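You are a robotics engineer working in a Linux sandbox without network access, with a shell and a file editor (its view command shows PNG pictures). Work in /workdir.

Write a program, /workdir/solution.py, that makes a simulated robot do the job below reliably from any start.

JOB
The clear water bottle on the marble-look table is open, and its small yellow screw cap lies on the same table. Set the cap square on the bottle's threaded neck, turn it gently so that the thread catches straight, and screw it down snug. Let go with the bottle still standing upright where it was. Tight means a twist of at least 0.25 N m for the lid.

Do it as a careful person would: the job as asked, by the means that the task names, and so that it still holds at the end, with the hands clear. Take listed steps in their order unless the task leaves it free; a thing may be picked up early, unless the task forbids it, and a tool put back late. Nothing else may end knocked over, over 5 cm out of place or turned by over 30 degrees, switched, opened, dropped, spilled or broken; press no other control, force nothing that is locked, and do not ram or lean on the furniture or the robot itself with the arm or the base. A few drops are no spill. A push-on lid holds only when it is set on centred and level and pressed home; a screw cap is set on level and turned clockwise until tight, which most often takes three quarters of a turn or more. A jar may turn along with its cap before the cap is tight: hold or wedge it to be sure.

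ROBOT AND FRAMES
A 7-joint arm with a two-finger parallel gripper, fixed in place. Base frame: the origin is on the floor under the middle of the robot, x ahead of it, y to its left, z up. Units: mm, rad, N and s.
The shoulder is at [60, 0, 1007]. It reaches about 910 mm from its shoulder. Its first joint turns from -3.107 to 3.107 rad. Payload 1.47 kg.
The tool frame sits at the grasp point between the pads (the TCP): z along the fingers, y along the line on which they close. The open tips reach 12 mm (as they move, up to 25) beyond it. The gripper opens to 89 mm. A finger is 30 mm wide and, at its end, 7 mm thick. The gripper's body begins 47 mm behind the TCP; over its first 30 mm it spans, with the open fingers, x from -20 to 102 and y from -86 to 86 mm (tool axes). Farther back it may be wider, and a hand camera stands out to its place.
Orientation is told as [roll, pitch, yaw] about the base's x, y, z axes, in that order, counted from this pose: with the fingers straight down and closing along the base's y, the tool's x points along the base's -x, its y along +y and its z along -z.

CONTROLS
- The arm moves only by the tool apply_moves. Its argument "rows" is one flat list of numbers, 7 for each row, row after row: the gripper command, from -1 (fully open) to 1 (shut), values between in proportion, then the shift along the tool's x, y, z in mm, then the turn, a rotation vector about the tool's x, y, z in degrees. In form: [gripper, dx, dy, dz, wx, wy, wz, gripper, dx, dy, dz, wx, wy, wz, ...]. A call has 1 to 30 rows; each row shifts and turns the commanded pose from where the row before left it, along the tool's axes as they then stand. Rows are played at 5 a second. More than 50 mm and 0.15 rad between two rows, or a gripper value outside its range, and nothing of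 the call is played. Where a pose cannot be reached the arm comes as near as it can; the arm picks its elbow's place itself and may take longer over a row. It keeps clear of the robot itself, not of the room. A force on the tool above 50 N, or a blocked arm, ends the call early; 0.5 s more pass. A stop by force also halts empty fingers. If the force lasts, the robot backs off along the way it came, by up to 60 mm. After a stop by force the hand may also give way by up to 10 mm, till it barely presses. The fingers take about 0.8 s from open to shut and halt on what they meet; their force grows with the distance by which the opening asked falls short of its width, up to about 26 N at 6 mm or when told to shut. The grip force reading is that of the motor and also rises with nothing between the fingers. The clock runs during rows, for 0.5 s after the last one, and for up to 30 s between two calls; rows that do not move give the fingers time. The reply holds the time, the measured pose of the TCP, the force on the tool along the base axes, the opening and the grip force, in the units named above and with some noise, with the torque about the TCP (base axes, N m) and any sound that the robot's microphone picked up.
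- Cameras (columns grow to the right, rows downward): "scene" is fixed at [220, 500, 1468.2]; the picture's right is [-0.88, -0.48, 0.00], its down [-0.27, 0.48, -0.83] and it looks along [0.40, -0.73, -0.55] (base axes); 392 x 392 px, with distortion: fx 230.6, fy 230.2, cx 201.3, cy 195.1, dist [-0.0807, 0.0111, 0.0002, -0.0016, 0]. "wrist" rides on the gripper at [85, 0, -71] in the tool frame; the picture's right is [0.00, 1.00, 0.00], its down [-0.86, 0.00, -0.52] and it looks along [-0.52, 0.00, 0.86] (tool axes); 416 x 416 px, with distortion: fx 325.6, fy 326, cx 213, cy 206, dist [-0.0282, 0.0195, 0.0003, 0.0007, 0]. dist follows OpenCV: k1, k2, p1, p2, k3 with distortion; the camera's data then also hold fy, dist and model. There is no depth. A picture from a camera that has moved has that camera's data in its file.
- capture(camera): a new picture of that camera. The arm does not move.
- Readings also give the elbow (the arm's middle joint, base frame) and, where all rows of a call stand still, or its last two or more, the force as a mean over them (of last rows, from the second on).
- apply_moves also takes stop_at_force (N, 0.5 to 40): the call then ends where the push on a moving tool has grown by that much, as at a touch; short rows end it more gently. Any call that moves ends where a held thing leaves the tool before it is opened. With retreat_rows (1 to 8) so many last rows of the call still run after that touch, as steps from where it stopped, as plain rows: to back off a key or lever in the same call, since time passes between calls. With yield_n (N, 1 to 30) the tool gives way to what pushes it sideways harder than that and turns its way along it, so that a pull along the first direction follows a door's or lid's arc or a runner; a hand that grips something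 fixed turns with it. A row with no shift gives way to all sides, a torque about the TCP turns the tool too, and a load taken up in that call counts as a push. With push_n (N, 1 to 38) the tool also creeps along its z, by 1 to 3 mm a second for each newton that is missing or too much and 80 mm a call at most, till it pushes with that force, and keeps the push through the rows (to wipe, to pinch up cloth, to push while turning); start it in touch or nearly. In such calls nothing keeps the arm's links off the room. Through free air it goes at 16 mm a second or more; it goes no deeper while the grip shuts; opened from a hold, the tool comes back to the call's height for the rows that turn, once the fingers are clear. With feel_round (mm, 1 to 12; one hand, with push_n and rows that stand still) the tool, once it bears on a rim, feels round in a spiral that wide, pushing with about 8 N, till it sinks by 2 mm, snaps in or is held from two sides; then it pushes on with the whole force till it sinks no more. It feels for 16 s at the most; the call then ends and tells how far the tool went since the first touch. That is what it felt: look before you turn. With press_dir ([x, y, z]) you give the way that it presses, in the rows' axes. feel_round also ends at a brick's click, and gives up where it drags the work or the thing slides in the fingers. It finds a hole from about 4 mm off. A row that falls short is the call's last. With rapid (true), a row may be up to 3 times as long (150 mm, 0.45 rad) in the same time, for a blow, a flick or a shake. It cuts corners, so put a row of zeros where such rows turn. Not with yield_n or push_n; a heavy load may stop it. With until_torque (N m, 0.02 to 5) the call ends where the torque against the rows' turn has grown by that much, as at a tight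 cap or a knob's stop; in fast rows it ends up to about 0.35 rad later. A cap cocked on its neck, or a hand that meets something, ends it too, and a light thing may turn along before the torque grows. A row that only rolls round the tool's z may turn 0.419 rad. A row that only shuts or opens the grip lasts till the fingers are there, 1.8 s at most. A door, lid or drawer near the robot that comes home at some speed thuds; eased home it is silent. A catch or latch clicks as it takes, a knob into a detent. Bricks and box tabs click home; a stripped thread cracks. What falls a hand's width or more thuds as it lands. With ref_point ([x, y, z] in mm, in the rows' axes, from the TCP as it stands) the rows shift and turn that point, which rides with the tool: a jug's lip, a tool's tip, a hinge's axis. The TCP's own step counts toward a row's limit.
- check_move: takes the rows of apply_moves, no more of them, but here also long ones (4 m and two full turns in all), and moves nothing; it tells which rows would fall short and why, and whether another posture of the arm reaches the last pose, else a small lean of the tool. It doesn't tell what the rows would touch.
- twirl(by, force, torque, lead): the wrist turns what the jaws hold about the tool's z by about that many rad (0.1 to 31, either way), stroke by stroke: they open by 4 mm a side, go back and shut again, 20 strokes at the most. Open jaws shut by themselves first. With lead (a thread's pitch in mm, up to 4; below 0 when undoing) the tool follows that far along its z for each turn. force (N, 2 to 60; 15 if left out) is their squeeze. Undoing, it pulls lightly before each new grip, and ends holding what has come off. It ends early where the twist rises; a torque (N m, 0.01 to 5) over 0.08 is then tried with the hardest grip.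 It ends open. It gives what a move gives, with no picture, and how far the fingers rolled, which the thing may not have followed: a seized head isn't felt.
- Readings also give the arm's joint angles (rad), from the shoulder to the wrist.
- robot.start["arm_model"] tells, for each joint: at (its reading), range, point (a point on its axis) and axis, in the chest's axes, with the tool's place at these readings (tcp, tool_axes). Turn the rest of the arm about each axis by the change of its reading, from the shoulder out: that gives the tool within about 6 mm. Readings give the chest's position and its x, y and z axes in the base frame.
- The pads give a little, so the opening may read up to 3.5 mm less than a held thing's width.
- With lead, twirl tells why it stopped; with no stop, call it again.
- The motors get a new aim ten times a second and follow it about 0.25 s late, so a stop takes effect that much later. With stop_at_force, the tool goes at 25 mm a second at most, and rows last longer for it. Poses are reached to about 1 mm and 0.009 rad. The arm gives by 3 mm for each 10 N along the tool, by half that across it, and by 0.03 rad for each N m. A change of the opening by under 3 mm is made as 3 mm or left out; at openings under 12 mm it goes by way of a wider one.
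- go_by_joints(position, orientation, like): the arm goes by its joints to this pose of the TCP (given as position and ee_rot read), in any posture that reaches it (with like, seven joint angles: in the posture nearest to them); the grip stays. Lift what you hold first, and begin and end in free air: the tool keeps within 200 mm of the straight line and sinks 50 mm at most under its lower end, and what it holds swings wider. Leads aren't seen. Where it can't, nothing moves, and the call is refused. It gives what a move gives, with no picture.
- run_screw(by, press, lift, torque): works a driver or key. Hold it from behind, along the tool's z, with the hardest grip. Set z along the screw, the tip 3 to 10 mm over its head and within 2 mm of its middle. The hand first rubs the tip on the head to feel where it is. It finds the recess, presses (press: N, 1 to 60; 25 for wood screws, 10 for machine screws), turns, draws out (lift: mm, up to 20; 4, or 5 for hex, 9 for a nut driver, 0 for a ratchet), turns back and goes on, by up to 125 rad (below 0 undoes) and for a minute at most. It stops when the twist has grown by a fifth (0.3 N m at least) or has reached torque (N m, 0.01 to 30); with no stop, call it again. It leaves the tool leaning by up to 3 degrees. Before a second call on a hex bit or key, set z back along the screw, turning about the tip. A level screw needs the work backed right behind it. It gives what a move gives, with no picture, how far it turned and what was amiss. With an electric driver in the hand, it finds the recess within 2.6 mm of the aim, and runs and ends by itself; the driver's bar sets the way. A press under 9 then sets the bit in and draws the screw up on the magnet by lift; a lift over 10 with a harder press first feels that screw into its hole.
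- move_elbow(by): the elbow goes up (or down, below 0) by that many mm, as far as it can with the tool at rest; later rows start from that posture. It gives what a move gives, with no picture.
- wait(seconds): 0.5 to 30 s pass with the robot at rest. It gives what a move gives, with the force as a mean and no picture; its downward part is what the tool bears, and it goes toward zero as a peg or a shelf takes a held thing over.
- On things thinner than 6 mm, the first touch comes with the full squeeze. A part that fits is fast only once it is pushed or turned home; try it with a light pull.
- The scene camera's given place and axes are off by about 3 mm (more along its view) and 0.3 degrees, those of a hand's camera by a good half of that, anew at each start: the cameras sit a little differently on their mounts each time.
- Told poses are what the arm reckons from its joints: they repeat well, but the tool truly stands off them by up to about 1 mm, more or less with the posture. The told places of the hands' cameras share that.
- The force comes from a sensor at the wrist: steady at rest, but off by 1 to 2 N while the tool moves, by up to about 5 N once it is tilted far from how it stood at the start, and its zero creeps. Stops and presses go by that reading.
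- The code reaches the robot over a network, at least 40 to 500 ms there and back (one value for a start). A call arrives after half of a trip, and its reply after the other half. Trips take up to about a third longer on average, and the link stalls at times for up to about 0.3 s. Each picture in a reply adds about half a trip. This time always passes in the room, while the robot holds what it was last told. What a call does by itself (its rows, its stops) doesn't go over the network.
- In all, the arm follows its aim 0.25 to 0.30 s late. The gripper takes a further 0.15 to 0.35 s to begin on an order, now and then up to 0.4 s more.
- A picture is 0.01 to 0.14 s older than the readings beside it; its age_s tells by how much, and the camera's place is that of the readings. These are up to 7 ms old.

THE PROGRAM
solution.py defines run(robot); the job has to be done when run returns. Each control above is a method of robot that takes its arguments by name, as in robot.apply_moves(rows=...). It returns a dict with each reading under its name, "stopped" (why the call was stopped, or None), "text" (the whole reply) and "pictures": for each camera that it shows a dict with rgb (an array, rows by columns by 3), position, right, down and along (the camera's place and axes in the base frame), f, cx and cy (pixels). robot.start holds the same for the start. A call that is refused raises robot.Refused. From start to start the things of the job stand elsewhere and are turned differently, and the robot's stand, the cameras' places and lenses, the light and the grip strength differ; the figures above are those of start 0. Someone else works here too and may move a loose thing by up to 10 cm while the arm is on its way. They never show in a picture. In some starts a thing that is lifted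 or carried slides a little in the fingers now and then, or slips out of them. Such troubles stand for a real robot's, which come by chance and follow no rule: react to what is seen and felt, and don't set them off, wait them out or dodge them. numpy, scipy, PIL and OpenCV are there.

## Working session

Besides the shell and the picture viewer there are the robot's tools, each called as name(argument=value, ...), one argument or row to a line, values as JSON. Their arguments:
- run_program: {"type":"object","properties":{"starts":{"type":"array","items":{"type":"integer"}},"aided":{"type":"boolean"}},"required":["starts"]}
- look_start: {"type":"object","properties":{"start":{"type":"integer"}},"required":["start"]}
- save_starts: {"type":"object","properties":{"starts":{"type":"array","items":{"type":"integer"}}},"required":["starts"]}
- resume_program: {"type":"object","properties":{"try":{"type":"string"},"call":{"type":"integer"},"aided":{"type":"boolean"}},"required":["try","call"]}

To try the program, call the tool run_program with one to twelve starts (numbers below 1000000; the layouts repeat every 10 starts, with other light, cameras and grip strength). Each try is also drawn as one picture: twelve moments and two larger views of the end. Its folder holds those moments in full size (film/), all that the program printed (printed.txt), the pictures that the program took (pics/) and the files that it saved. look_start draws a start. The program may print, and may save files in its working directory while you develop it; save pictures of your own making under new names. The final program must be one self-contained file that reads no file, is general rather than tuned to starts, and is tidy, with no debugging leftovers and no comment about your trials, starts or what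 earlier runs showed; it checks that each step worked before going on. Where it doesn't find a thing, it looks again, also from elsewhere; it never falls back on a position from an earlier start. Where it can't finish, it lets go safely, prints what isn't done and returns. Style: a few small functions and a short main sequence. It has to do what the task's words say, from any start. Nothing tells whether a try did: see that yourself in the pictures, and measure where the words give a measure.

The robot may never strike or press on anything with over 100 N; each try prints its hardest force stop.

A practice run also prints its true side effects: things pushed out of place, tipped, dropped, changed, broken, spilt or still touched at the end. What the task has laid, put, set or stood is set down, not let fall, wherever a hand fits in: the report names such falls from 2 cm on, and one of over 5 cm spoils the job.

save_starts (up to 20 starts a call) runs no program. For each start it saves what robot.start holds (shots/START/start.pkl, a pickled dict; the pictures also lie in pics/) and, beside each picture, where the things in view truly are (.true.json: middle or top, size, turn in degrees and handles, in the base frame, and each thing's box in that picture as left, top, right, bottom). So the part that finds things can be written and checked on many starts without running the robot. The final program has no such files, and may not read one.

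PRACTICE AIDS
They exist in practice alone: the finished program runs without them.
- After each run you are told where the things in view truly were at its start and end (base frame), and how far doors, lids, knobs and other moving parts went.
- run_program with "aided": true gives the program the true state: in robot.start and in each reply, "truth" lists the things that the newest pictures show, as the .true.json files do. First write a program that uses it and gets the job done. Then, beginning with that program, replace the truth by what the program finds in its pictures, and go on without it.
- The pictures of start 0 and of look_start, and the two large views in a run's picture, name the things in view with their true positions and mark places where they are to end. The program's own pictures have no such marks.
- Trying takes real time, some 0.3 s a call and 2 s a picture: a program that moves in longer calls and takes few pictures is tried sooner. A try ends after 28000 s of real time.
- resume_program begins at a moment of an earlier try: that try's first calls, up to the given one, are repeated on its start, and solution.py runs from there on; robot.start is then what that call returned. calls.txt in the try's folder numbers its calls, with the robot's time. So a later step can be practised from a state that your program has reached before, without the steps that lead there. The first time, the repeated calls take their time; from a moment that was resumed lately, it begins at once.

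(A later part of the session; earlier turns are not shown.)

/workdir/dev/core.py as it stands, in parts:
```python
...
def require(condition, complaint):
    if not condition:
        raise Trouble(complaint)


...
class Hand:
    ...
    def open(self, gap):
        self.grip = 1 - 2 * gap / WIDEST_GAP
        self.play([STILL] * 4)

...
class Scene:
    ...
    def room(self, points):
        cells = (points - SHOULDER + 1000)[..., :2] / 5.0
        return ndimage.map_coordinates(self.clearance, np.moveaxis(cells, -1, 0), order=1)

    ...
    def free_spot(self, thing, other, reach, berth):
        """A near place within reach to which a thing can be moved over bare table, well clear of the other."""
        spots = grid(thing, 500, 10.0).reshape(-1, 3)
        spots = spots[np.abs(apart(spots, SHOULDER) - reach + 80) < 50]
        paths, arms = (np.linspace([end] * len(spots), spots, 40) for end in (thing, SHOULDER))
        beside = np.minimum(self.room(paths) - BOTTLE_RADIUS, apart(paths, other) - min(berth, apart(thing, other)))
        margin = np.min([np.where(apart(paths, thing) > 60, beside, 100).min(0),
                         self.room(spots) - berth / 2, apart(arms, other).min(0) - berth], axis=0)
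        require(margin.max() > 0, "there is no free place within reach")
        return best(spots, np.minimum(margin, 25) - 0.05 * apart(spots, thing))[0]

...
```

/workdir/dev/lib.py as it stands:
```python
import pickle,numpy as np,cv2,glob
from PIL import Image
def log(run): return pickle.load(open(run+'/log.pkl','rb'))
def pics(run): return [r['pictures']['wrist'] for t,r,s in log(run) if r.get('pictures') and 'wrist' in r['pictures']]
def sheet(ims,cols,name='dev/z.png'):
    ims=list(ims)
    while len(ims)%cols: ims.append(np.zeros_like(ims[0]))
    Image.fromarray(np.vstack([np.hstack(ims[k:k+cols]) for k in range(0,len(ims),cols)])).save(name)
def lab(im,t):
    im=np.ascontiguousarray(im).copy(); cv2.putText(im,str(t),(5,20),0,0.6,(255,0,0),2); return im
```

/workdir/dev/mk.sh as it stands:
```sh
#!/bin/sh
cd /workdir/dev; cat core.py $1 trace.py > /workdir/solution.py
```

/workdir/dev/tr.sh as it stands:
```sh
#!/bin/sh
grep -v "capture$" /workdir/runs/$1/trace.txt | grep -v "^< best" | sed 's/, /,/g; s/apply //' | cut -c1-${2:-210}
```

```bash
cd /workdir; dev/tr.sh 038_start47 200 | grep -v "find_ring\|find_table\|= None" | sed -n '1,/> measure_neck/p' | cut -c1-200
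```

```text
> cap_bottle (.,.)
  1 4  t 375.1 [575.2,343.2,1300.3] [-0.005,0.533,-2.553] j7 0.051 F [-1.2,-1.3,-1.9] T [0.26,-0.26,0.03] w 88.8 0.1 
        truth [('water',[443.0,369.0,986.0],-87.0,0),('lid',[668.0,244.0,886.0],141.0,180)]
  2 go_by 0  t 377.3 [197.3,354.4,1399.5] [-0.002,0.872,-1.944] j7 -0.01 F [-0.7,-0.6,-3.4] T [0.41,-0.2,-0.06] w 88.8 0.2 
        truth [('water',[443.0,369.0,986.0],-87.0,0)]
  4 go_by 0  t 380.1 [324.1,272.7,1399.7] [0.004,0.869,-2.335] j7 -0.016 F [-1.2,-1.2,-3.1] T [0.37,-0.36,0.0] w 88.8 0.0 
  6 go_by 0  t 382.2 [409.8,148.6,1399.6] [-0.004,0.868,-2.744] j7 -0.003 F [-1.9,-2.0,-2.7] T [0.32,-0.46,0.13] w 88.8 0.1 
< find_cap (.,882.446) = [670.37,247.21,882.45]
< find_cap (.,882.446) = [669.52,246.67,882.45]
> take_cap (.,.)
  8 20  t 389.5 [670.5,246.7,1166.5] [0.003,0.3,-2.752] j7 0.0 F [-0.8,-1.1,-0.9] T [0.16,-0.15,0.03] w 88.8 0.0 
        truth [('water',[443.0,369.0,986.0],-87.0,0),('lid',[668.0,244.0,886.0],141.0,180)]
< find_cap (.,882.446) = [667.19,244.98,882.45]
< cap_facing (.,[667.19,244.98,882.45]) = [-0.0,-0.0,-1.0]
> grasp_cap (.,.,[-0.0,-0.0,-1.0],-2.7)
  10 26  t 396.1 [667.4,244.2,1165.2] [-0.127,-0.257,0.837] j7 2.628 F [-0.7,-1.2,-0.8] T [0.18,-0.12,0.04] w 88.8 0.0 
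  11 4  t 398.5 [667.4,244.3,1165.3] [-0.127,-0.257,0.837] j7 2.628 F [-0.6,-1.1,-0.9] T [0.17,-0.11,0.03] w 54.8 0.2 
  12 10 {'stop_at_force': 6} t 406.9 [666.7,244.6,1002.9] [0.002,-0.002,0.822] j7 2.616 F [-0.2,-0.3,0.0] T [0.03,-0.02,0.0] w 54.8 0.3 
< find_cap (.,882.446) = [668.28,246.05,882.45]
  14 5 {'stop_at_force': 6} t 411.0 [668.0,246.9,941.8] [0.002,0.007,0.822] j7 2.608 F [-0.2,-0.2,0.2] T [0.03,-0.02,0.0] w 54.8 0.0 
< find_cap (.,882.446) = [667.45,245.46,882.45]
  16 6 {'stop_at_force': 5} t 413.6 [667.0,245.0,918.4] [0.002,0.002,0.822] j7 2.597 F [-0.4,-0.6,-0.2] T [0.08,-0.05,0.0] w 54.8 0.0 
  17 29 {'stop_at_force': 3} t 417.8 [667.2,244.6,902.3] [0.002,0.002,0.822] j7 2.594 F [-0.5,-0.5,0.6] T [0.07,-0.02,-0.01] w 54.8 0.0 stopped in row 17: the force on the tool changed by as much as w
  18 3  t 419.3 [667.0,244.3,906.0] [-0.001,-0.002,0.82] j7 2.595 F [-0.4,-0.6,-0.4] T [0.08,-0.05,0.0] w 54.8 0.0 
  19 4  t 421.4 [667.0,244.5,906.2] [-0.002,-0.003,0.822] j7 2.595 F [-0.3,-0.6,-0.2] T [0.08,-0.03,0.0] w 38.0 0.0 
  20 4  t 423.7 [667.0,244.5,906.3] [-0.002,-0.003,0.822] j7 2.595 F [-0.2,-0.7,0.0] T [0.1,-0.02,0.0] w 31.5 28.4 
        truth [('water',[443.0,369.0,986.0],-87.0,0),('lid',[667.0,244.0,887.0],141.0,180)]
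> carry (.,.,[-60.26,-50.48,0.0])
  21 8  t 426.2 [667.0,244.8,918.4] [-0.002,-0.003,0.822] j7 2.599 F [-0.2,-0.7,0.0] T [0.1,-0.01,0.0] w 31.5 26.9 
        truth [('water',[443.0,369.0,986.0],-87.0,0),('lid',[667.0,245.0,899.0],141.0,180)]
  22 11 {'stop_at_force': 2.5} t 430.4 [606.9,194.0,918.5] [-0.001,-0.005,0.778] j7 2.599 F [-0.1,-0.6,-0.2] T [0.08,-0.02,-0.01] w 31.5 27.8 
        truth [('water',[443.0,369.0,986.0],-87.0,0),('lid',[607.0,194.0,899.0],138.0,180)]
> set_down (.,.)
  23 27 {'stop_at_force': 3} t 433.8 [607.3,194.4,906.1] [-0.001,-0.005,0.778] j7 2.595 F [-0.3,-0.5,0.3] T [0.07,-0.06,0.0] w 31.5 28.1 stopped in row 13: the force on the tool changed by as much as 
        truth [('water',[443.0,369.0,986.0],-87.0,0),('lid',[608.0,194.0,887.0],138.0,180)]
  24 4  t 436.3 [607.3,194.4,906.1] [-0.001,-0.005,0.778] j7 2.595 F [-0.2,-0.6,-0.1] T [0.09,-0.04,0.01] w 70.5 0.1 
        truth [('water',[443.0,369.0,986.0],-87.0,0),('lid',[607.0,194.0,886.0],138.0,180)]
  25 23  t 441.8 [606.9,195.2,1163.4] [-0.023,-0.042,0.78] j7 2.628 F [-0.6,-0.6,-0.3] T [0.09,-0.09,-0.01] w 70.5 0.0 
  26 26  t 447.9 [606.7,194.7,1164.0] [-0.003,0.053,-2.796] j7 0.002 F [-0.5,-0.7,-0.3] T [0.09,-0.06,0.0] w 70.5 0.1 
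< find_cap (.,880.3) = [605.81,194.89,880.3]
< cap_facing (.,[605.81,194.89,880.3]) = [-0.0,-0.0,-1.0]
> grasp_cap (.,.,[-0.0,-0.0,-1.0],2.95,0.58)
  28 30  t 455.4 [607.3,194.6,1163.4] [0.255,-0.47,-0.185] j7 -2.679 F [-1.2,-1.6,-1.6] T [0.24,-0.27,0.08] w 70.5 0.0 
  29 4  t 457.0 [606.5,194.8,1164.1] [0.124,-0.571,0.117] j7 -2.967 F [-1.2,-1.9,-1.9] T [0.28,-0.29,0.11] w 70.5 0.1 
  30 4  t 459.3 [606.5,194.8,1163.8] [0.124,-0.571,0.117] j7 -2.967 F [-1.1,-1.8,-1.9] T [0.28,-0.3,0.11] w 54.5 0.1 
  31 10 {'stop_at_force': 6} t 466.9 [605.4,194.0,1000.1] [0.118,-0.564,0.121] j7 -2.944 F [-1.3,-1.8,-1.5] T [0.27,-0.28,0.1] w 54.5 0.1 
< find_cap (.,880.3) = [609.56,196.33,880.3]
  33 4 {'stop_at_force': 6} t 471.0 [609.2,196.7,940.4] [0.124,-0.569,0.117] j7 -2.897 F [-1.3,-1.6,-1.8] T [0.25,-0.31,0.09] w 54.5 0.0 
< find_cap (.,880.3) = [608.62,195.76,880.3]
  35 5 {'stop_at_force': 5} t 473.4 [602.0,193.2,923.7] [0.124,-0.569,0.117] j7 -2.887 F [-1.1,-1.7,-1.8] T [0.26,-0.27,0.11] w 54.5 0.1 
  36 29 {'stop_at_force': 3} t 477.2 [602.3,193.3,910.0] [0.122,-0.569,0.117] j7 -2.864 F [-1.5,-1.7,-1.4] T [0.26,-0.31,0.1] w 54.5 0.0 stopped in row 15: the force on the tool changed by as much as 
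  37 3  t 478.7 [602.4,193.1,913.3] [0.124,-0.569,0.117] j7 -2.869 F [-1.2,-1.7,-2.0] T [0.26,-0.31,0.09] w 54.5 0.1 
  38 4  t 480.8 [602.4,193.1,913.2] [0.124,-0.569,0.117] j7 -2.869 F [-1.1,-1.7,-1.9] T [0.26,-0.29,0.09] w 37.5 0.0 
  39 4  t 482.9 [602.3,193.1,913.2] [0.124,-0.569,0.117] j7 -2.871 F [-1.1,-1.7,-1.8] T [0.28,-0.3,0.1] w 31.2 27.8 
        truth [('water',[443.0,369.0,986.0],-87.0,0),('lid',[607.0,197.0,887.0],138.0,180)]
> carry (.,.,[-2.81,-0.87,0.0])
  40 8  t 485.4 [602.4,194.1,925.0] [0.124,-0.569,0.117] j7 -2.883 F [-1.4,-1.8,-2.1] T [0.28,-0.33,0.08] w 31.2 27.9 
        truth [('water',[443.0,369.0,986.0],-87.0,0),('lid',[608.0,197.0,898.0],138.0,180)]
  41 2 {'stop_at_force': 2.5} t 486.7 [600.3,191.8,925.5] [0.124,-0.569,0.117] j7 -2.896 F [-1.1,-2.0,-2.0] T [0.3,-0.28,0.12] w 31.2 27.7 
        truth [('water',[443.0,369.0,986.0],-87.0,0),('lid',[605.0,195.0,899.0],138.0,180)]
  42 30 {'stop_at_force': 8} t 493.6 [599.3,191.6,925.9] [0.03,0.066,-2.443] j7 -0.375 F [-0.7,-0.9,-0.5] T [0.14,-0.11,0.0] w 30.8 27.5 
        truth [('water',[443.0,369.0,986.0],-87.0,0),('lid',[609.0,198.0,900.0],-16.0,143)]
  43 5 {'stop_at_force': 8} t 495.4 [599.8,191.7,924.9] [0.0,-0.004,-2.808] j7 -0.028 F [-0.4,-0.7,-0.1] T [0.1,-0.06,0.0] w 0.0 22.3 stopped in row 5: the held thing left the tool; the commanded pose
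> set_down (.,.)
  44 4  t 497.9 [599.8,191.9,925.0] [0.0,-0.004,-2.806] j7 -0.03 F [-0.5,-0.8,-0.1] T [0.12,-0.08,0.0] w 70.0 0.0 
  45 21  t 502.9 [600.1,191.7,1163.0] [0.0,0.023,-2.808] j7 -0.019 F [-0.5,-0.8,-0.4] T [0.13,-0.08,0.0] w 70.0 0.0 
! carry Trouble('the hand was stopped on its way')
! take_cap Trouble('the hand was stopped on its way')
! cap_bottle Trouble('the hand was stopped on its way')
> cap_bottle (.,.)
  46 7  t 505.3 [600.1,191.5,1300.1] [-0.007,0.41,-2.808] j7 -0.012 F [-1.1,-1.5,-1.5] T [0.23,-0.24,0.06] w 70.0 0.1 
  47 4  t 507.6 [600.2,191.5,1300.1] [-0.007,0.408,-2.809] j7 -0.012 F [-1.2,-1.5,-1.5] T [0.24,-0.25,0.06] w 88.8 0.1 
  48 go_by 0  t 509.8 [197.0,353.9,1400.0] [0.002,0.873,-1.939] j7 -0.014 F [-0.9,-0.6,-3.3] T [0.41,-0.22,-0.07] w 88.8 0.1 
        truth [('water',[443.0,369.0,986.0],-87.0,0)]
  50 go_by 0  t 512.7 [323.6,272.8,1400.0] [0.002,0.871,-2.34] j7 -0.01 F [-1.1,-1.7,-2.9] T [0.4,-0.35,0.04] w 88.8 0.0 
  52 go_by 0  t 514.8 [409.6,148.0,1400.0] [-0.005,0.867,-2.747] j7 -0.003 F [-1.7,-2.2,-3.0] T [0.34,-0.48,0.15] w 88.8 0.1 
< find_cap (.,879.98) = [617.86,203.21,879.98]
< find_cap (.,879.98) = [617.21,202.98,879.98]
> take_cap (.,.)
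  54 18  t 521.3 [618.6,203.2,1163.2] [0.004,0.084,-2.789] j7 -0.003 F [-0.5,-1.0,-0.6] T [0.15,-0.09,0.01] w 88.8 0.1 
< find_cap (.,879.98) = [613.37,201.09,879.98]
< cap_facing (.,[613.37,201.09,879.98]) = [-0.0,-0.0,-1.0]
> grasp_cap (.,.,[-0.0,-0.0,-1.0],2.95,0.58)
  56 30  t 528.8 [613.3,201.3,1163.2] [0.264,-0.471,-0.187] j7 -2.672 F [-1.0,-1.9,-1.8] T [0.29,-0.26,0.11] w 88.8 0.1 
  57 4  t 531.2 [613.2,200.9,1163.7] [0.126,-0.569,0.115] j7 -2.951 F [-1.2,-1.9,-1.9] T [0.29,-0.3,0.11] w 88.8 0.0 
  58 4  t 533.5 [613.2,201.1,1162.7] [0.126,-0.569,0.115] j7 -2.951 F [-1.3,-1.9,-2.1] T [0.29,-0.33,0.11] w 54.8 0.1 
  59 10 {'stop_at_force': 6} t 541.1 [613.2,201.5,1000.6] [0.126,-0.569,0.115] j7 -2.927 F [-1.5,-2.0,-1.9] T [0.3,-0.33,0.12] w 54.8 0.1 
< find_cap (.,879.98) = [617.17,202.23,879.98]
  61 5 {'stop_at_force': 6} t 545.1 [617.6,201.9,940.2] [0.126,-0.569,0.115] j7 -2.878 F [-1.4,-1.9,-1.8] T [0.28,-0.31,0.11] w 54.8 0.1 
< find_cap (.,879.98) = [616.91,202.2,879.98]
  63 5 {'stop_at_force': 5} t 547.6 [609.8,200.3,923.7] [0.126,-0.569,0.115] j7 -2.857 F [-1.2,-2.0,-1.9] T [0.3,-0.31,0.13] w 54.8 0.1 
  64 29 {'stop_at_force': 3} t 551.5 [610.1,200.1,910.2] [0.132,-0.564,0.121] j7 -2.883 F [-1.6,-2.2,-1.3] T [0.29,-0.3,0.12] w 54.8 0.4 stopped in row 15: the force on the tool changed by as much as 
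  65 3  t 553.0 [610.1,200.2,913.5] [0.126,-0.569,0.115] j7 -2.843 F [-1.3,-2.1,-1.9] T [0.31,-0.3,0.13] w 54.8 0.0 
  66 4  t 555.1 [610.1,200.2,913.4] [0.126,-0.569,0.115] j7 -2.843 F [-1.2,-2.1,-1.8] T [0.31,-0.29,0.13] w 38.0 0.1 
  67 4  t 557.2 [610.1,200.2,913.4] [0.126,-0.569,0.115] j7 -2.843 F [-1.3,-2.1,-1.8] T [0.33,-0.32,0.13] w 31.5 28.0 
        truth [('water',[443.0,369.0,986.0],-87.0,0),('lid',[614.0,203.0,887.0],-21.0,180)]
> carry (.,.,[-13.54,-1.11,0.0])
  68 8  t 559.7 [609.9,200.4,925.5] [0.126,-0.569,0.115] j7 -2.857 F [-1.3,-1.9,-2.3] T [0.29,-0.33,0.11] w 31.5 27.4 
        truth [('water',[443.0,369.0,986.0],-87.0,0),('lid',[614.0,203.0,899.0],-21.0,180)]
  69 3 {'stop_at_force': 2.5} t 561.3 [596.8,199.3,925.6] [0.126,-0.569,0.124] j7 -2.876 F [-1.3,-2.0,-1.9] T [0.31,-0.3,0.12] w 31.5 27.8 
        truth [('water',[443.0,369.0,986.0],-87.0,0),('lid',[601.0,202.0,899.0],-20.0,180)]
  70 30 {'stop_at_force': 8} t 568.2 [597.1,198.8,925.4] [0.023,0.061,-2.429] j7 -0.379 F [-0.4,-1.2,-0.5] T [0.17,-0.06,0.0] w 31.2 27.8 
        truth [('water',[443.0,369.0,986.0],-87.0,0),('lid',[606.0,206.0,900.0],-174.0,144)]
  71 5 {'stop_at_force': 8} t 570.3 [596.4,199.3,925.4] [0.0,-0.002,-2.792] j7 -0.028 F [-0.3,-1.1,-0.1] T [0.15,-0.05,0.0] w 31.2 28.2 
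        truth [('water',[443.0,369.0,986.0],-87.0,0),('lid',[606.0,203.0,900.0],166.0,147)]
  72 11 {'stop_at_force': 8} t 573.3 [596.5,199.4,925.6] [0.0,1.08,-2.782] j7 -0.166 F [-2.0,-2.6,-3.4] T [0.34,-0.54,0.24] w 30.8 28.7 
        truth [('water',[443.0,369.0,986.0],-87.0,0),('lid',[623.0,209.0,921.0],94.0,82)]
> set_down (.,.)
  73 27 {'stop_at_force': 3} t 578.4 [596.2,199.9,905.3] [0.0,1.079,-2.782] j7 -0.183 F [-2.2,-2.6,-2.5] T [0.32,-0.54,0.23] w 30.8 27.7 stopped in row 21: the force on the tool changed by as much as 
        truth [('water',[443.0,369.0,986.0],-87.0,0),('lid',[623.0,209.0,901.0],94.0,82)]
  74 4  t 580.7 [596.2,199.9,905.3] [0.0,1.079,-2.782] j7 -0.183 F [-2.0,-2.6,-3.0] T [0.32,-0.52,0.23] w 70.0 0.2 
        truth [('water',[443.0,369.0,986.0],-87.0,0),('lid',[626.0,196.0,896.0],110.0,90)]
  75 23  t 586.2 [596.6,199.6,1161.6] [0.0,1.079,-2.788] j7 0.307 F [-2.0,-2.7,-3.3] T [0.34,-0.55,0.24] w 70.0 0.1 
  76 11  t 589.5 [603.1,201.1,1163.8] [-0.002,0.046,-2.787] j7 -0.089 F [-0.4,-1.0,-0.2] T [0.14,-0.04,0.0] w 70.0 0.0 
< find_cap (.,880.18) = [622.25,195.04,880.18]
< cap_facing (.,[622.25,195.04,880.18]) = [0.93,0.37,-0.0]
> grasp_cap (.,.,[0.93,0.37,-0.0],0.0)
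  78 3  t 591.5 [621.9,194.7,1162.5] [0.005,0.093,-2.805] j7 -0.093 F [-0.6,-1.0,-0.2] T [0.14,-0.09,0.01] w 70.0 0.0 
  79 4  t 593.6 [621.9,194.9,1162.7] [0.005,0.094,-2.803] j7 -0.093 F [-0.7,-1.0,-0.2] T [0.14,-0.11,0.01] w 54.8 0.1 
  80 10 {'stop_at_force': 6} t 601.2 [623.0,195.0,1000.2] [0.0,-0.001,-2.805] j7 -0.119 F [-0.4,-1.1,0.0] T [0.16,-0.05,0.0] w 54.8 0.1 
< find_cap (.,889.48) = [624.12,195.85,889.48]
  82 5 {'stop_at_force': 6} t 605.2 [623.4,196.3,940.2] [0.0,-0.001,-2.805] j7 -0.127 F [-0.5,-0.9,0.0] T [0.14,-0.07,0.0] w 54.8 0.0 
< find_cap (.,889.48) = [624.09,195.81,889.48]
  84 6 {'stop_at_force': 5} t 607.9 [624.3,195.7,916.5] [0.0,-0.001,-2.805] j7 -0.134 F [-0.4,-0.8,-0.2] T [0.12,-0.05,0.0] w 54.8 0.1 
  85 29 {'stop_at_force': 3} t 610.8 [625.3,195.8,908.0] [0.0,0.009,-2.806] j7 -0.138 F [-0.4,-1.0,-0.3] T [0.15,-0.06,0.0] w 54.8 0.0 stopped in row 10: the force on the tool changed by as much as wa
  86 3  t 612.3 [624.7,195.5,912.3] [0.0,0.007,-2.806] j7 -0.134 F [-0.3,-1.1,-0.1] T [0.15,-0.04,-0.01] w 54.8 0.1 
  87 4  t 614.5 [624.7,195.7,912.3] [0.0,0.007,-2.805] j7 -0.134 F [-0.3,-0.9,0.0] T [0.13,-0.04,0.0] w 38.0 0.1 
  88 4  t 616.6 [624.7,195.7,912.3] [0.0,0.007,-2.805] j7 -0.134 F [-0.2,-1.2,-0.1] T [0.15,-0.03,-0.01] w 31.2 27.6 
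> carry (.,.,[-11.84,-0.77,-9.3])
  89 8  t 619.1 [624.5,195.9,924.5] [0.0,0.007,-2.805] j7 -0.131 F [-0.2,-0.8,-0.2] T [0.11,-0.03,-0.01] w 31.2 27.9 
        truth [('water',[443.0,369.0,986.0],-87.0,0),('lid',[626.0,196.0,908.0],110.0,90)]
  90 3 {'stop_at_force': 2.5} t 620.6 [612.6,195.1,924.2] [0.0,0.007,-2.806] j7 -0.119 F [-0.2,-1.0,-0.4] T [0.15,-0.03,0.0] w 31.2 28.0 
        truth [('water',[443.0,369.0,986.0],-87.0,0),('lid',[614.0,195.0,908.0],110.0,90)]
  91 2 {'stop_at_force': 8} t 622.0 [612.8,195.2,924.0] [-0.005,-0.005,-2.796] j7 -0.131 F [-0.4,-1.0,-0.2] T [0.15,-0.06,-0.01] w 31.2 28.1 
        truth [('water',[443.0,369.0,986.0],-87.0,0),('lid',[614.0,196.0,907.0],111.0,91)]
  92 11 {'stop_at_force': 8} t 625.1 [612.7,194.6,924.3] [0.005,1.08,-2.798] j7 -0.276 F [-2.1,-2.7,-3.1] T [0.32,-0.52,0.24] w 31.2 27.6 
        truth [('water',[443.0,369.0,986.0],-87.0,0),('lid',[627.0,200.0,917.0],97.0,29)]
> set_down (.,.)
  93 27 {'stop_at_force': 3} t 630.1 [612.7,194.7,904.9] [0.002,1.082,-2.801] j7 -0.286 F [-2.1,-2.7,-2.1] T [0.35,-0.53,0.27] w 31.2 28.4 stopped in row 20: the force on the tool changed by as much a
        truth [('water',[443.0,369.0,986.0],-87.0,0),('lid',[627.0,200.0,898.0],97.0,29)]
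  94 4  t 632.4 [612.7,194.7,905.0] [0.002,1.082,-2.801] j7 -0.286 F [-2.1,-2.7,-2.9] T [0.32,-0.51,0.25] w 70.0 0.1 
        truth [('water',[443.0,369.0,986.0],-87.0,0),('lid',[620.0,202.0,886.0],93.0,0)]
  95 24  t 638.1 [611.8,195.7,1168.8] [0.0,1.084,-2.801] j7 0.363 F [-1.8,-2.7,-3.1] T [0.33,-0.52,0.25] w 70.0 0.0 
  96 11  t 641.1 [612.1,194.4,1168.6] [0.003,0.08,-2.805] j7 -0.115 F [-0.5,-1.1,-0.3] T [0.17,-0.07,0.01] w 70.0 0.0 
< find_cap (.,886.0) = [620.39,202.91,886.0]
< cap_facing (.,[620.39,202.91,886.0]) = [0.0,0.0,1.0]
> grasp_cap (.,.,[0.0,0.0,1.0],-1.8)
  98 18  t 646.2 [620.3,202.5,1169.4] [-0.103,-0.023,1.691] j7 1.616 F [-0.4,-1.2,-0.2] T [0.17,-0.05,0.01] w 70.0 0.1 
  99 4  t 648.7 [620.3,202.7,1169.4] [-0.103,-0.023,1.693] j7 1.616 F [-0.3,-1.2,-0.2] T [0.17,-0.04,0.01] w 55.2 0.1 
  100 10 {'stop_at_force': 6} t 656.3 [620.9,203.5,1005.7] [-0.005,-0.005,1.688] j7 1.574 F [-0.4,-0.8,0.1] T [0.11,-0.05,0.01] w 55.2 0.0 
< find_cap (.,886.0) = [619.25,200.5,886.0]
  102 4 {'stop_at_force': 6} t 660.4 [618.7,200.2,946.2] [0.0,-0.002,1.687] j7 1.538 F [-0.3,-0.8,0.0] T [0.12,-0.05,0.0] w 55.2 0.2 
< find_cap (.,886.0) = [619.2,198.4,886.0]
  104 6 {'stop_at_force': 5} t 663.0 [619.9,197.9,922.3] [0.009,0.005,1.679] j7 1.534 F [-0.4,-0.8,0.4] T [0.12,-0.06,0.0] w 55.2 0.0 
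  105 29 {'stop_at_force': 3} t 668.0 [620.1,198.5,902.4] [0.002,0.0,1.679] j7 1.522 F [-0.4,-1.1,0.6] T [0.15,-0.03,0.0] w 55.2 0.0 stopped in row 20: the force on the tool changed by as much as was 
  106 3  t 669.5 [619.9,198.2,906.6] [-0.005,0.005,1.679] j7 1.527 F [-0.3,-1.0,0.0] T [0.14,-0.04,-0.01] w 55.2 0.1 
  107 4  t 671.7 [619.8,198.4,906.5] [-0.005,0.005,1.679] j7 1.529 F [-0.4,-0.9,0.0] T [0.13,-0.04,-0.01] w 38.0 0.0 
  108 4  t 673.8 [619.9,198.4,906.6] [-0.005,0.005,1.679] j7 1.529 F [-0.2,-1.0,0.4] T [0.14,-0.04,-0.01] w 31.2 27.9 
        truth [('water',[443.0,369.0,986.0],-87.0,0),('lid',[620.0,202.0,887.0],93.0,0)]
> measure_neck (.,.)
```

```bash
cd /workdir/dev; python - <<'EOF'
from lib import *
l=log('../runs/038_start47')
sheet([l[n][1]['pictures']['wrist']['rgb'] for n in (77,81,83)],3,'z.png')
for n in (84,85,86): print(l[n][1]['text'])
EOF
cd ..; grep -h "29 {'stop_at_force': 3}" runs/0{28,29,33,35}_*/trace.txt | sed 's/.*t [0-9.]* \[[0-9.]*, [0-9.]*, \([0-9.]*\)\].*/\1/' | sort -n | uniq -c
```

```text
time: 607.9
position: [624.3, 195.7, 916.5]
ee_rot: [0.0, -0.001, -2.805]
wrist_force: [-0.4, -0.8, -0.2]
wrist_torque: [0.12, -0.05, 0.0]
grip_width: 54.8
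gripper_force: 0.1
joint angles: [0.658, 0.506, -0.41, 1.548, 0.215, 1.134, -0.134]
elbow: [217.9, 96.1, 1240.1]
joints allow a turn about the tool's z of: [3.491, -3.142]
chest position: [-0.2, -0.2, 1007.1]
chest axes: [[1.0, 0.0, 0.0], [0.0, 1.0, 0.0], [0.0, 0.0, 1.0]]
time: 610.8
position: [625.3, 195.8, 908.0]
ee_rot: [0.0, 0.009, -2.806]
wrist_force: [-0.4, -1.0, -0.3]
wrist_torque: [0.15, -0.06, 0.0]
grip_width: 54.8
gripper_force: 0.0
joint angles: [0.656, 0.508, -0.407, 1.573, 0.218, 1.098, -0.138]
elbow: [219.1, 96.0, 1240.1]
joints allow a turn about the tool's z of: [3.491, -3.142]
chest position: [-0.2, -0.2, 1007.1]
chest axes: [[1.0, 0.0, 0.0], [0.0, 1.0, 0.0], [0.0, 0.0, 1.0]]
stopped in row 10: the force on the tool changed by as much as was asked; the commanded pose now lies on the row's line, as far along as the tool got
time: 612.3
position: [624.7, 195.5, 912.3]
ee_rot: [0.0, 0.007, -2.806]
wrist_force: [-0.3, -1.1, -0.1]
wrist_torque: [0.15, -0.04, -0.01]
grip_width: 54.8
gripper_force: 0.1
joint angles: [0.658, 0.501, -0.407, 1.567, 0.215, 1.11, -0.134]
elbow: [218.0, 95.1, 1241.1]
joints allow a turn about the tool's z of: [3.491, -3.142]
chest position: [-0.2, -0.2, 1007.1]
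chest axes: [[1.0, 0.0, 0.0], [0.0, 1.0, 0.0], [0.0, 0.0, 1.0]]
      1 900.9
      1 901.0
      2 901.1
      3 901.6
      1 901.8
      4 901.9
      1 902.0
      2 902.1
      3 902.2
      3 902.3
      3 902.4
      2 902.6
      2 902.9
      2 903.0
```

View /workdir/dev/z.png

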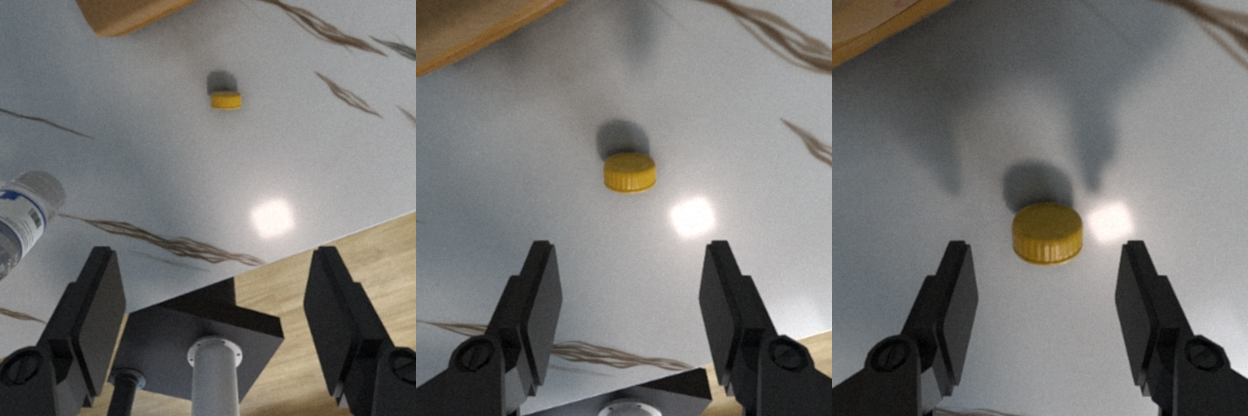

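```bash
cd /workdir/dev; python - <<'EOF'
s=open('core.py').read()
def rep(a,b):
    global s
    assert s.count(a)==1,(s.count(a),a)
    s=s.replace(a,b)
rep("self.room(spots) - berth / 2,","self.room(spots) - berth + 60,")
rep("require(margin.max() > 0,","require(margin.max() > -20,")
open('core.py','w').write(s)
EOF
cd ..; dev/mk.sh; sed -n 33,38p runs/035_start45/calls.txt; dev/tr.sh 038_start47 200 | grep -v "find_ring\|find_table\|= None" | sed -n '/> measure_neck/,$p' | cut -c1-200 | sed -n '/> tighten/,/go_by/p'
```

```text
33 77.0 s apply_moves
34 82.1 s apply_moves
35 84.1 s apply_moves
36 86.5 s apply_moves
37 89.2 s go_by_joints
38 89.2 s capture
> tighten (.)
  151 4 {'push_n': 20} t 777.7 [440.8,368.5,1120.9] [0.005,0.014,-1.969] j7 -0.412 F [-1.9,-2.1,19.8] T [-0.06,0.07,-0.02] w 0.0 22.0 
  152 4 {'push_n': 38} t 779.3 [440.7,368.5,1120.7] [0.011,0.016,-1.968] j7 -0.408 F [-2.0,-2.2,36.6] T [-0.13,0.11,0.0] w 0.0 22.0 
  153 4 {'push_n': 38} t 781.0 [441.0,368.5,1120.7] [0.0,0.009,-1.969] j7 -0.414 F [2.0,1.6,37.5] T [0.1,-0.07,-0.01] w 0.0 21.5 
        truth [('water',[441.0,369.0,987.0],-90.0,0),('lid',[441.0,369.0,1090.0],129.0,0)]
  154 5 {'push_n': 38} t 782.9 [441.4,367.8,1120.6] [0.002,0.003,-2.117] j7 -0.267 F [0.7,-2.0,39.3] T [0.06,-0.07,0.24] w 0.0 22.0 
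        truth [('water',[442.0,368.0,986.0],-93.0,0),('lid',[442.0,368.0,1090.0],121.0,0)]
  155 4 {'push_n': 38} t 784.6 [441.5,367.6,1120.6] [-0.005,0.005,-2.115] j7 -0.271 F [2.7,0.3,37.7] T [0.12,-0.11,0.09] w 0.0 22.3 
        truth [('water',[442.0,368.0,987.0],-93.0,0),('lid',[442.0,368.0,1090.0],121.0,0)]
  156 5 {'push_n': 38} t 786.5 [440.9,367.1,1120.4] [-0.007,0.0,-2.257] j7 -0.131 F [-0.1,-2.6,38.1] T [0.1,-0.08,0.26] w 0.0 22.0 
        truth [('water',[441.0,367.0,986.0],-96.0,0),('lid',[441.0,367.0,1090.0],113.0,0)]
  157 4 {'push_n': 38} t 788.2 [440.6,367.1,1120.4] [0.004,0.005,-2.258] j7 -0.122 F [0.1,-1.0,38.8] T [0.04,-0.03,0.24] w 0.0 21.9 
  158 5 {'push_n': 38} t 790.1 [440.7,367.2,1120.4] [0.0,0.0,-2.407] j7 0.023 F [-0.1,-1.3,37.8] T [0.14,-0.05,0.31] w 0.0 22.1 
        truth [('water',[441.0,367.0,986.0],-97.0,0),('lid',[441.0,367.0,1090.0],112.0,0)]
  159 4 {'push_n': 15} t 791.8 [441.0,367.1,1120.7] [0.0,-0.016,-2.415] j7 0.03 F [1.3,1.5,15.4] T [0.33,-0.21,0.05] w 0.0 22.0 
        truth [('water',[441.0,367.0,987.0],-97.0,0),('lid',[441.0,367.0,1090.0],112.0,0)]
  160 4 {'push_n': 5} t 793.5 [440.5,366.9,1121.2] [0.0,-0.016,-2.415] j7 0.03 F [0.7,0.2,5.7] T [0.18,-0.13,0.0] w 0.0 22.3 
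        truth [('water',[441.0,367.0,987.0],-97.0,0),('lid',[440.0,367.0,1090.0],112.0,0)]
  161 4 {'push_n': 1} t 795.2 [440.9,365.8,1121.2] [-0.002,-0.007,-2.415] j7 0.028 F [-0.3,-0.2,1.4] T [0.15,-0.07,0.01] w 0.0 21.9 
        truth [('water',[441.0,367.0,987.0],-97.0,0),('lid',[441.0,366.0,1090.0],112.0,0)]
> leave_in_place (.,.)
  162 9  t 797.9 [440.0,367.0,1299.3] [-0.007,0.3,-2.419] j7 0.038 F [-0.9,-1.4,-0.9] T [0.22,-0.15,0.02] w 0.0 22.2 
        truth [('water',[441.0,367.0,986.0],-97.0,0),('lid',[441.0,367.0,1090.0],112.0,0)]
  163 4  t 800.6 [440.0,367.0,1299.0] [-0.007,0.3,-2.419] j7 0.038 F [-0.8,-1.3,-1.0] T [0.21,-0.14,0.02] w 88.8 0.1 
  164 go_by 0  t 802.9 [197.2,354.3,1399.4] [0.007,0.867,-1.939] j7 -0.014 F [-0.9,-0.6,-2.8] T [0.36,-0.21,-0.08] w 88.8 0.1 
```

resume_program(
  try="035_start45",
  call=36,
  aided=true,
)

```text
start 45: the program ran to its end; ended at 298 s after 106 calls; force stops 0; side effects: water was pushed out of place; picture: runs/039_start45/film.png
truly, at the start (base frame, mm): water bottle middle [575.0, 494.0, 986.0], turned -155.0 degrees
truly, at the end (base frame, mm): water bottle middle [446.0, 373.0, 986.0], turned -166.0 degrees; lid middle [446.0, 373.0, 1090.0], turned -121.0 degrees
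Trouble: the hand was stopped on its way
```

```bash
cd /workdir; dev/tr.sh 039_start45 250 | grep -v "find_ring\|find_table\|= None" | sed -n '1,/> run_down/p' | cut -c1-250;  dev/tr.sh 039_start45 200 | sed -n '/> tighten/,/go_by/p'
```

```text
> cap_bottle (.,.)
  1 4  t 87.9 [670.7,247.8,1300.3] [-0.445,0.473,2.719] j7 0.714 F [-0.2,0.0,0.0] T [0.0,-0.03,-0.01] w 88.8 0.0 
        truth [('water',[445.0,372.0,986.0],-153.0,0),('lid',[686.0,265.0,896.0],-75.0,90)]
  2 go_by 0  t 90.6 [198.0,353.9,1399.6] [0.0,0.871,-1.941] j7 -0.017 F [-0.1,0.2,-0.3] T [0.02,-0.02,-0.02] w 88.8 0.0 
        truth [('water',[445.0,372.0,986.0],-153.0,0)]
  4 go_by 0  t 92.7 [324.1,272.7,1400.0] [0.002,0.874,-2.34] j7 -0.012 F [0.0,0.2,0.1] T [-0.02,0.0,-0.02] w 88.8 0.0 
  6 go_by 0  t 94.0 [409.5,148.2,1399.3] [-0.009,0.869,-2.743] j7 -0.009 F [-0.4,-0.7,0.0] T [0.07,-0.02,0.05] w 88.8 0.0 
< find_cap (.,893.213) = [684.62,265.33,893.21]
< find_cap (.,893.213) = [685.64,265.98,893.21]
> take_cap (.,.)
  8 20  t 101.2 [687.5,261.9,1177.2] [0.005,0.384,-2.742] j7 0.007 F [-0.1,0.0,0.3] T [0.0,0.0,-0.01] w 88.8 0.0 
        truth [('water',[445.0,372.0,986.0],-153.0,0),('lid',[686.0,265.0,896.0],-75.0,90)]
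! take_cap Trouble('the hand was stopped on its way')
! cap_bottle Trouble('the hand was stopped on its way')
> cap_bottle (.,.)
  9 6  t 103.0 [686.5,262.1,1301.0] [0.007,0.694,-2.742] j7 0.009 F [-0.2,-0.3,-0.2] T [0.04,-0.04,0.02] w 88.8 0.1 
  10 4  t 104.4 [686.4,262.0,1300.5] [0.007,0.693,-2.742] j7 0.009 F [-0.2,-0.4,-0.2] T [0.06,-0.04,0.02] w 88.8 0.0 
  11 go_by 0  t 107.1 [198.3,354.0,1399.6] [-0.002,0.869,-1.944] j7 -0.016 F [-0.2,0.1,-0.1] T [-0.01,-0.03,-0.03] w 88.8 0.1 
        truth [('water',[445.0,372.0,986.0],-153.0,0)]
  13 go_by 0  t 109.2 [324.4,273.1,1400.5] [-0.007,0.869,-2.347] j7 -0.009 F [-0.2,-0.2,-0.2] T [0.03,-0.03,-0.01] w 88.8 0.0 
  15 go_by 0  t 110.5 [409.7,147.5,1400.0] [-0.005,0.871,-2.744] j7 -0.007 F [0.1,-0.3,0.6] T [0.0,0.07,0.02] w 88.8 0.1 
< find_cap (.,894.945) = [683.72,265.46,894.95]
< find_cap (.,894.945) = [684.65,266.03,894.95]
> take_cap (.,.)
  17 20  t 117.0 [684.0,266.0,1177.9] [0.003,0.391,-2.739] j7 0.009 F [0.3,-0.5,0.0] T [0.07,0.04,0.04] w 88.8 0.1 
        truth [('water',[445.0,372.0,986.0],-153.0,0),('lid',[686.0,265.0,896.0],-75.0,90)]
< find_cap (.,894.945) = [685.62,265.44,894.95]
< cap_facing (.,[685.62,265.44,894.95]) = [0.97,0.26,-0.0]
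> grasp_cap (.,.,[0.97,0.26,-0.0],-0.1)
  19 2  t 118.1 [686.2,265.3,1178.0] [-0.042,0.386,-2.85] j7 0.105 F [-0.4,-0.3,0.1] T [0.02,-0.05,0.01] w 88.8 0.0 
  20 4  t 119.9 [685.7,265.3,1177.9] [-0.042,0.386,-2.85] j7 0.105 F [-0.2,0.0,0.0] T [-0.01,-0.03,0.01] w 54.7 0.1 
  21 10 {'stop_at_force': 6} t 128.0 [686.6,264.0,1014.7] [-0.007,0.079,-2.845] j7 0.106 F [-0.2,0.1,-0.2] T [-0.02,-0.03,0.01] w 54.7 0.0 
< find_cap (.,904.245) = [690.22,266.54,904.25]
  23 4 {'stop_at_force': 6} t 131.3 [690.3,267.3,955.4] [0.0,0.017,-2.843] j7 0.108 F [-0.1,-0.1,0.0] T [0.01,-0.02,0.01] w 54.7 0.0 
< find_cap (.,904.245) = [692.63,267.55,904.25]
  25 6 {'stop_at_force': 5} t 133.2 [692.2,266.9,930.8] [0.002,-0.003,-2.843] j7 0.108 F [0.0,-0.1,-0.1] T [0.02,0.01,0.0] w 54.7 0.1 
  26 29 {'stop_at_force': 3} t 138.8 [692.8,267.8,904.6] [-0.007,0.009,-2.847] j7 0.108 F [-0.4,-0.6,0.8] T [0.07,-0.12,-0.03] w 54.7 0.1 stopped in row 25: the force on the tool changed by as much as was asked; the commanded pose now lies on the row
  27 3  t 140.0 [692.5,267.3,908.5] [0.002,0.004,-2.838] j7 0.103 F [-0.1,0.1,0.3] T [-0.01,0.0,0.0] w 54.7 0.0 
  28 4  t 141.8 [692.5,267.3,908.5] [0.002,0.004,-2.838] j7 0.103 F [0.0,0.0,0.2] T [0.01,0.01,0.0] w 37.9 0.0 
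  29 4  t 143.6 [692.4,267.3,908.8] [0.002,0.004,-2.838] j7 0.103 F [-0.1,0.3,0.2] T [-0.03,-0.01,-0.01] w 31.7 23.1 
        truth [('water',[445.0,372.0,986.0],-153.0,0),('lid',[686.0,265.0,896.0],-75.0,89)]
> carry (.,.,[-37.01,-32.11,-9.3])
  30 8  t 145.8 [692.2,267.4,920.9] [0.002,0.005,-2.838] j7 0.103 F [0.1,-0.3,0.0] T [0.02,0.02,0.01] w 31.7 22.7 
        truth [('water',[445.0,372.0,986.0],-153.0,0),('lid',[686.0,265.0,908.0],-75.0,89)]
  31 8 {'stop_at_force': 2.5} t 148.5 [655.3,234.6,920.6] [0.002,0.002,-2.864] j7 0.105 F [0.1,0.1,-0.3] T [-0.01,0.02,0.01] w 31.7 23.4 
        truth [('water',[445.0,372.0,986.0],-153.0,0),('lid',[649.0,232.0,908.0],-77.0,90)]
  32 2 {'stop_at_force': 8} t 149.5 [655.2,235.5,920.3] [-0.005,0.003,-2.767] j7 0.01 F [0.0,0.0,-0.1] T [0.0,-0.01,0.0] w 31.7 22.9 
        truth [('water',[445.0,372.0,986.0],-153.0,0),('lid',[649.0,233.0,908.0],-71.0,89)]
  33 11 {'stop_at_force': 8} t 152.3 [655.3,235.3,921.0] [0.004,1.078,-2.763] j7 0.037 F [0.0,0.0,0.2] T [-0.02,0.02,0.0] w 31.7 22.9 
        truth [('water',[445.0,372.0,986.0],-153.0,0),('lid',[662.0,237.0,909.0],-51.0,28)]
> set_down (.,.)
  34 27 {'stop_at_force': 3} t 156.3 [655.4,235.4,905.8] [0.002,1.078,-2.763] j7 0.037 F [0.2,-0.2,0.8] T [0.04,0.01,0.03] w 31.7 22.5 stopped in row 17: the force on the tool changed by as much as was asked; the commanded pose now lies on the row's 
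        truth [('water',[445.0,372.0,986.0],-153.0,0),('lid',[662.0,237.0,894.0],-51.0,28)]
  35 4  t 158.3 [655.4,235.4,905.8] [0.002,1.078,-2.763] j7 0.037 F [0.2,-0.2,0.3] T [0.01,0.04,0.04] w 69.6 0.0 
        truth [('water',[445.0,372.0,986.0],-153.0,0),('lid',[657.0,239.0,886.0],-58.0,0)]
  36 23  t 163.5 [654.6,234.9,1165.6] [0.004,1.078,-2.763] j7 0.003 F [0.1,-0.5,0.0] T [0.04,0.01,0.06] w 69.6 0.0 
  37 9  t 165.8 [656.3,235.6,1165.5] [0.0,0.241,-2.761] j7 -0.007 F [0.2,-0.1,0.2] T [0.01,0.04,0.01] w 69.6 0.0 
< find_cap (.,882.6) = [656.78,240.4,882.6]
< cap_facing (.,[656.78,240.4,882.6]) = [0.0,0.0,1.0]
> grasp_cap (.,.,[0.0,0.0,1.0],-0.5)
  39 6  t 167.8 [656.4,240.4,1165.6] [-0.119,0.216,3.009] j7 0.487 F [0.0,0.1,0.0] T [-0.02,0.0,0.0] w 69.6 0.0 
  40 4  t 169.6 [656.4,240.5,1165.6] [-0.119,0.216,3.009] j7 0.487 F [-0.1,0.1,0.1] T [-0.02,-0.01,0.01] w 54.5 0.0 
  41 10 {'stop_at_force': 6} t 176.9 [657.1,240.6,1003.0] [-0.005,0.005,3.023] j7 0.483 F [-0.4,-0.1,0.4] T [0.01,-0.05,0.01] w 54.5 0.1 
< find_cap (.,882.6) = [657.3,240.33,882.6]
  43 5 {'stop_at_force': 6} t 180.3 [657.0,240.4,942.1] [0.0,0.0,3.023] j7 0.483 F [0.2,0.1,0.1] T [-0.01,0.04,0.01] w 54.5 0.1 
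< find_cap (.,882.6) = [657.88,239.87,882.6]
  45 6 {'stop_at_force': 5} t 182.2 [657.7,239.3,918.8] [0.0,0.0,3.022] j7 0.48 F [-0.2,0.0,0.2] T [-0.01,-0.02,0.01] w 54.5 0.1 
  46 29 {'stop_at_force': 3} t 186.0 [658.0,239.8,902.9] [0.0,0.0,3.022] j7 0.48 F [-0.5,-0.1,0.9] T [0.0,-0.06,0.0] w 54.5 0.3 stopped in row 16: the force on the tool changed by as much as was asked; the commanded pose now lies on the row's line,as
  47 3  t 187.2 [657.9,239.6,907.3] [0.0,0.0,3.023] j7 0.48 F [0.0,0.2,0.1] T [-0.04,0.0,0.0] w 54.5 0.1 
  48 4  t 189.0 [657.9,239.5,907.3] [0.0,0.0,3.023] j7 0.48 F [-0.1,0.2,0.1] T [-0.04,-0.01,0.0] w 37.7 0.1 
  49 4  t 191.0 [657.9,239.6,907.4] [0.0,0.0,3.023] j7 0.48 F [0.0,0.0,0.2] T [-0.02,0.0,0.0] w 31.2 22.9 
        truth [('water',[445.0,372.0,986.0],-153.0,0),('lid',[657.0,239.0,887.0],-58.0,0)]
> measure_neck (.,.)
  50 23  t 196.2 [658.2,240.4,1163.5] [-0.118,0.214,3.011] j7 0.489 F [-0.3,-0.1,0.0] T [0.01,-0.05,0.0] w 31.2 22.4 
        truth [('water',[445.0,372.0,986.0],-153.0,0),('lid',[662.0,242.0,1143.0],-58.0,14)]
  51 14  t 199.5 [442.9,367.4,1164.3] [-0.002,0.0,-2.82] j7 0.463 F [-0.1,-0.2,0.3] T [0.02,-0.02,0.0] w 31.2 22.3 
        truth [('water',[445.0,372.0,986.0],-153.0,0),('lid',[442.0,367.0,1144.0],-33.0,0)]
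< find_edge (.,[444.45,371.3,1078.9],14.8,5,0.6) = [445.25,372.1,1078.9]
  53 30  t 206.3 [445.5,372.1,1164.7] [0.0,-0.002,0.328] j7 -2.611 F [-0.7,0.0,0.0] T [0.0,-0.12,0.0] w 31.2 23.1 
        truth [('water',[445.0,372.0,986.0],-153.0,0),('lid',[447.0,372.0,1144.0],148.0,0)]
< find_edge (.,[445.25,372.1,1078.9],14.8,5,0.6) = [445.25,370.9,1078.9]
< measure_neck  = [0.0,-0.6,0.0]
> set_cap_on (.,.,[0.0,-0.6,0.0])
  55 8 {'stop_at_force': 5} t 208.6 [450.6,372.9,1130.0] [0.0,-0.002,0.326] j7 -2.621 F [-0.2,-0.3,0.0] T [0.04,-0.04,0.01] w 31.2 23.3 
        truth [('water',[445.0,372.0,986.0],-153.0,0),('lid',[451.0,373.0,1109.0],147.0,0)]
  56 6 {'push_n': 4} t 210.5 [450.5,373.0,1120.2] [0.0,-0.003,0.326] j7 -2.623 F [0.1,0.2,1.6] T [-0.01,-0.01,0.0] w 31.2 23.6 
        truth [('water',[445.0,372.0,986.0],-153.0,0),('lid',[452.0,373.0,1099.0],147.0,0)]
  57 6 {'push_n': 4} t 212.3 [450.5,373.0,1120.2] [0.0,-0.003,0.326] j7 -2.623 F [0.2,0.0,3.8] T [-0.05,0.02,0.01] w 31.2 22.9 
< find_edge (.,[450.5,373.0,1093.9],14.5,12,5.0) = [452.5,372.8,1093.9]
< find_edge (.,[445.25,370.9,1078.9],14.8,5,0.6) = [445.75,371.2,1078.9]
  59 4  t 213.8 [450.4,372.9,1126.3] [0.0,-0.002,0.326] j7 -2.621 F [-0.1,-0.1,0.1] T [0.01,-0.01,0.01] w 31.2 22.8 
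        truth [('water',[445.0,372.0,986.0],-153.0,0),('lid',[452.0,373.0,1105.0],147.0,0)]
  60 2  t 214.8 [450.1,372.5,1129.4] [0.0,-0.002,0.326] j7 -2.621 F [0.2,-0.2,0.1] T [0.03,0.02,0.01] w 31.2 22.9 
        truth [('water',[445.0,372.0,986.0],-153.0,0),('lid',[451.0,373.0,1109.0],147.0,0)]
  61 2  t 215.8 [443.8,371.8,1129.0] [0.0,-0.002,0.326] j7 -2.62 F [0.2,-0.5,0.2] T [0.06,0.04,0.0] w 31.2 23.4 
        truth [('water',[445.0,372.0,986.0],-153.0,0),('lid',[445.0,372.0,1108.0],147.0,0)]
  62 6 {'push_n': 4} t 217.6 [444.0,371.8,1118.6] [0.002,-0.002,0.326] j7 -2.621 F [0.1,-0.1,0.1] T [0.01,0.01,0.0] w 31.2 22.3 
        truth [('water',[445.0,372.0,986.0],-153.0,0),('lid',[445.0,372.0,1098.0],147.0,0)]
  63 6 {'push_n': 4} t 219.4 [443.0,371.8,1113.7] [0.0,-0.003,0.326] j7 -2.623 F [-1.0,-0.8,4.8] T [-0.06,0.02,0.0] w 31.2 22.9 
        truth [('water',[444.0,372.0,987.0],-153.0,0),('lid',[444.0,372.0,1093.0],147.0,0)]
  64 6 {'push_n': 4} t 221.2 [443.0,371.8,1113.7] [0.002,-0.003,0.326] j7 -2.623 F [-1.0,-0.4,3.3] T [-0.05,-0.01,0.01] w 31.2 22.7 
        truth [('water',[444.0,372.0,987.0],-153.0,0),('lid',[444.0,372.0,1093.0],148.0,0)]
> run_down (.,.)
> tighten (.)
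  90 4 {'push_n': 20} t 276.0 [445.0,372.9,1121.3] [0.007,0.011,-1.978] j7 -0.344 F [-1.5,-1.5,19.1] T [-0.17,0.01,0.01] w 0.0 17.4 
  91 4 {'push_n': 38} t 277.4 [445.0,372.7,1121.1] [0.007,0.014,-1.978] j7 -0.346 F [0.0,-0.9,37.5] T [-0.25,0.06,0.02] w 0.0 16.9 
  92 4 {'push_n': 38} t 278.8 [445.1,372.8,1121.1] [0.004,0.009,-1.978] j7 -0.344 F [0.7,0.6,37.5] T [-0.14,0.03,0.02] w 0.0 16.9 
  93 5 {'push_n': 38} t 280.3 [445.0,372.8,1121.2] [0.002,0.01,-2.117] j7 -0.208 F [0.7,-0.2,38.5] T [-0.07,0.0,0.23] w 0.0 17.6 
        truth [('water',[446.0,373.0,986.0],-165.0,0),('lid',[446.0,373.0,1090.0],-117.0,0)]
  94 4 {'push_n': 38} t 281.7 [445.2,372.9,1121.2] [0.0,0.002,-2.119] j7 -0.204 F [0.0,-0.5,37.2] T [0.02,-0.09,0.21] w 0.0 17.6 
  95 5 {'push_n': 38} t 283.3 [445.1,373.0,1121.2] [-0.005,0.0,-2.273] j7 -0.054 F [-0.2,-0.7,37.7] T [0.04,-0.09,0.3] w 0.0 16.4 
        truth [('water',[446.0,373.0,986.0],-166.0,0),('lid',[446.0,373.0,1090.0],-122.0,0)]
  96 4 {'push_n': 15} t 284.7 [445.4,373.5,1121.5] [-0.005,-0.018,-2.278] j7 -0.045 F [-0.3,1.5,15.0] T [0.22,-0.21,0.05] w 0.0 16.2 
  97 4 {'push_n': 5} t 286.1 [445.2,373.3,1121.8] [0.0,-0.014,-2.276] j7 -0.044 F [0.0,0.7,4.7] T [0.14,-0.13,-0.01] w 0.0 17.5 
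        truth [('water',[446.0,373.0,987.0],-166.0,0),('lid',[446.0,373.0,1090.0],-121.0,0)]
  98 4 {'push_n': 1} t 287.5 [445.1,373.1,1121.8] [0.002,-0.009,-2.276] j7 -0.047 F [-0.2,0.5,2.4] T [0.06,-0.12,-0.01] w 0.0 17.1 
< tighten  = None
< cap_bottle  = None
> leave_in_place (.,.)
  99 9  t 289.9 [444.9,372.5,1299.0] [0.03,0.321,-2.274] j7 -0.049 F [-0.3,-0.4,-0.2] T [0.04,-0.05,-0.02] w 0.0 18.0 
        truth [('water',[446.0,373.0,986.0],-166.0,0),('lid',[446.0,373.0,1090.0],-121.0,0)]
  100 4  t 292.3 [444.9,372.5,1298.9] [0.03,0.321,-2.274] j7 -0.049 F [-0.4,-0.2,-0.1] T [0.02,-0.05,-0.02] w 88.8 0.1 
  101 go_by 0  t 294.1 [197.7,354.1,1399.4] [-0.004,0.869,-1.943] j7 -0.017 F [-0.7,0.0,0.1] T [-0.03,-0.03,-0.07] w 88.8 0.0 
```

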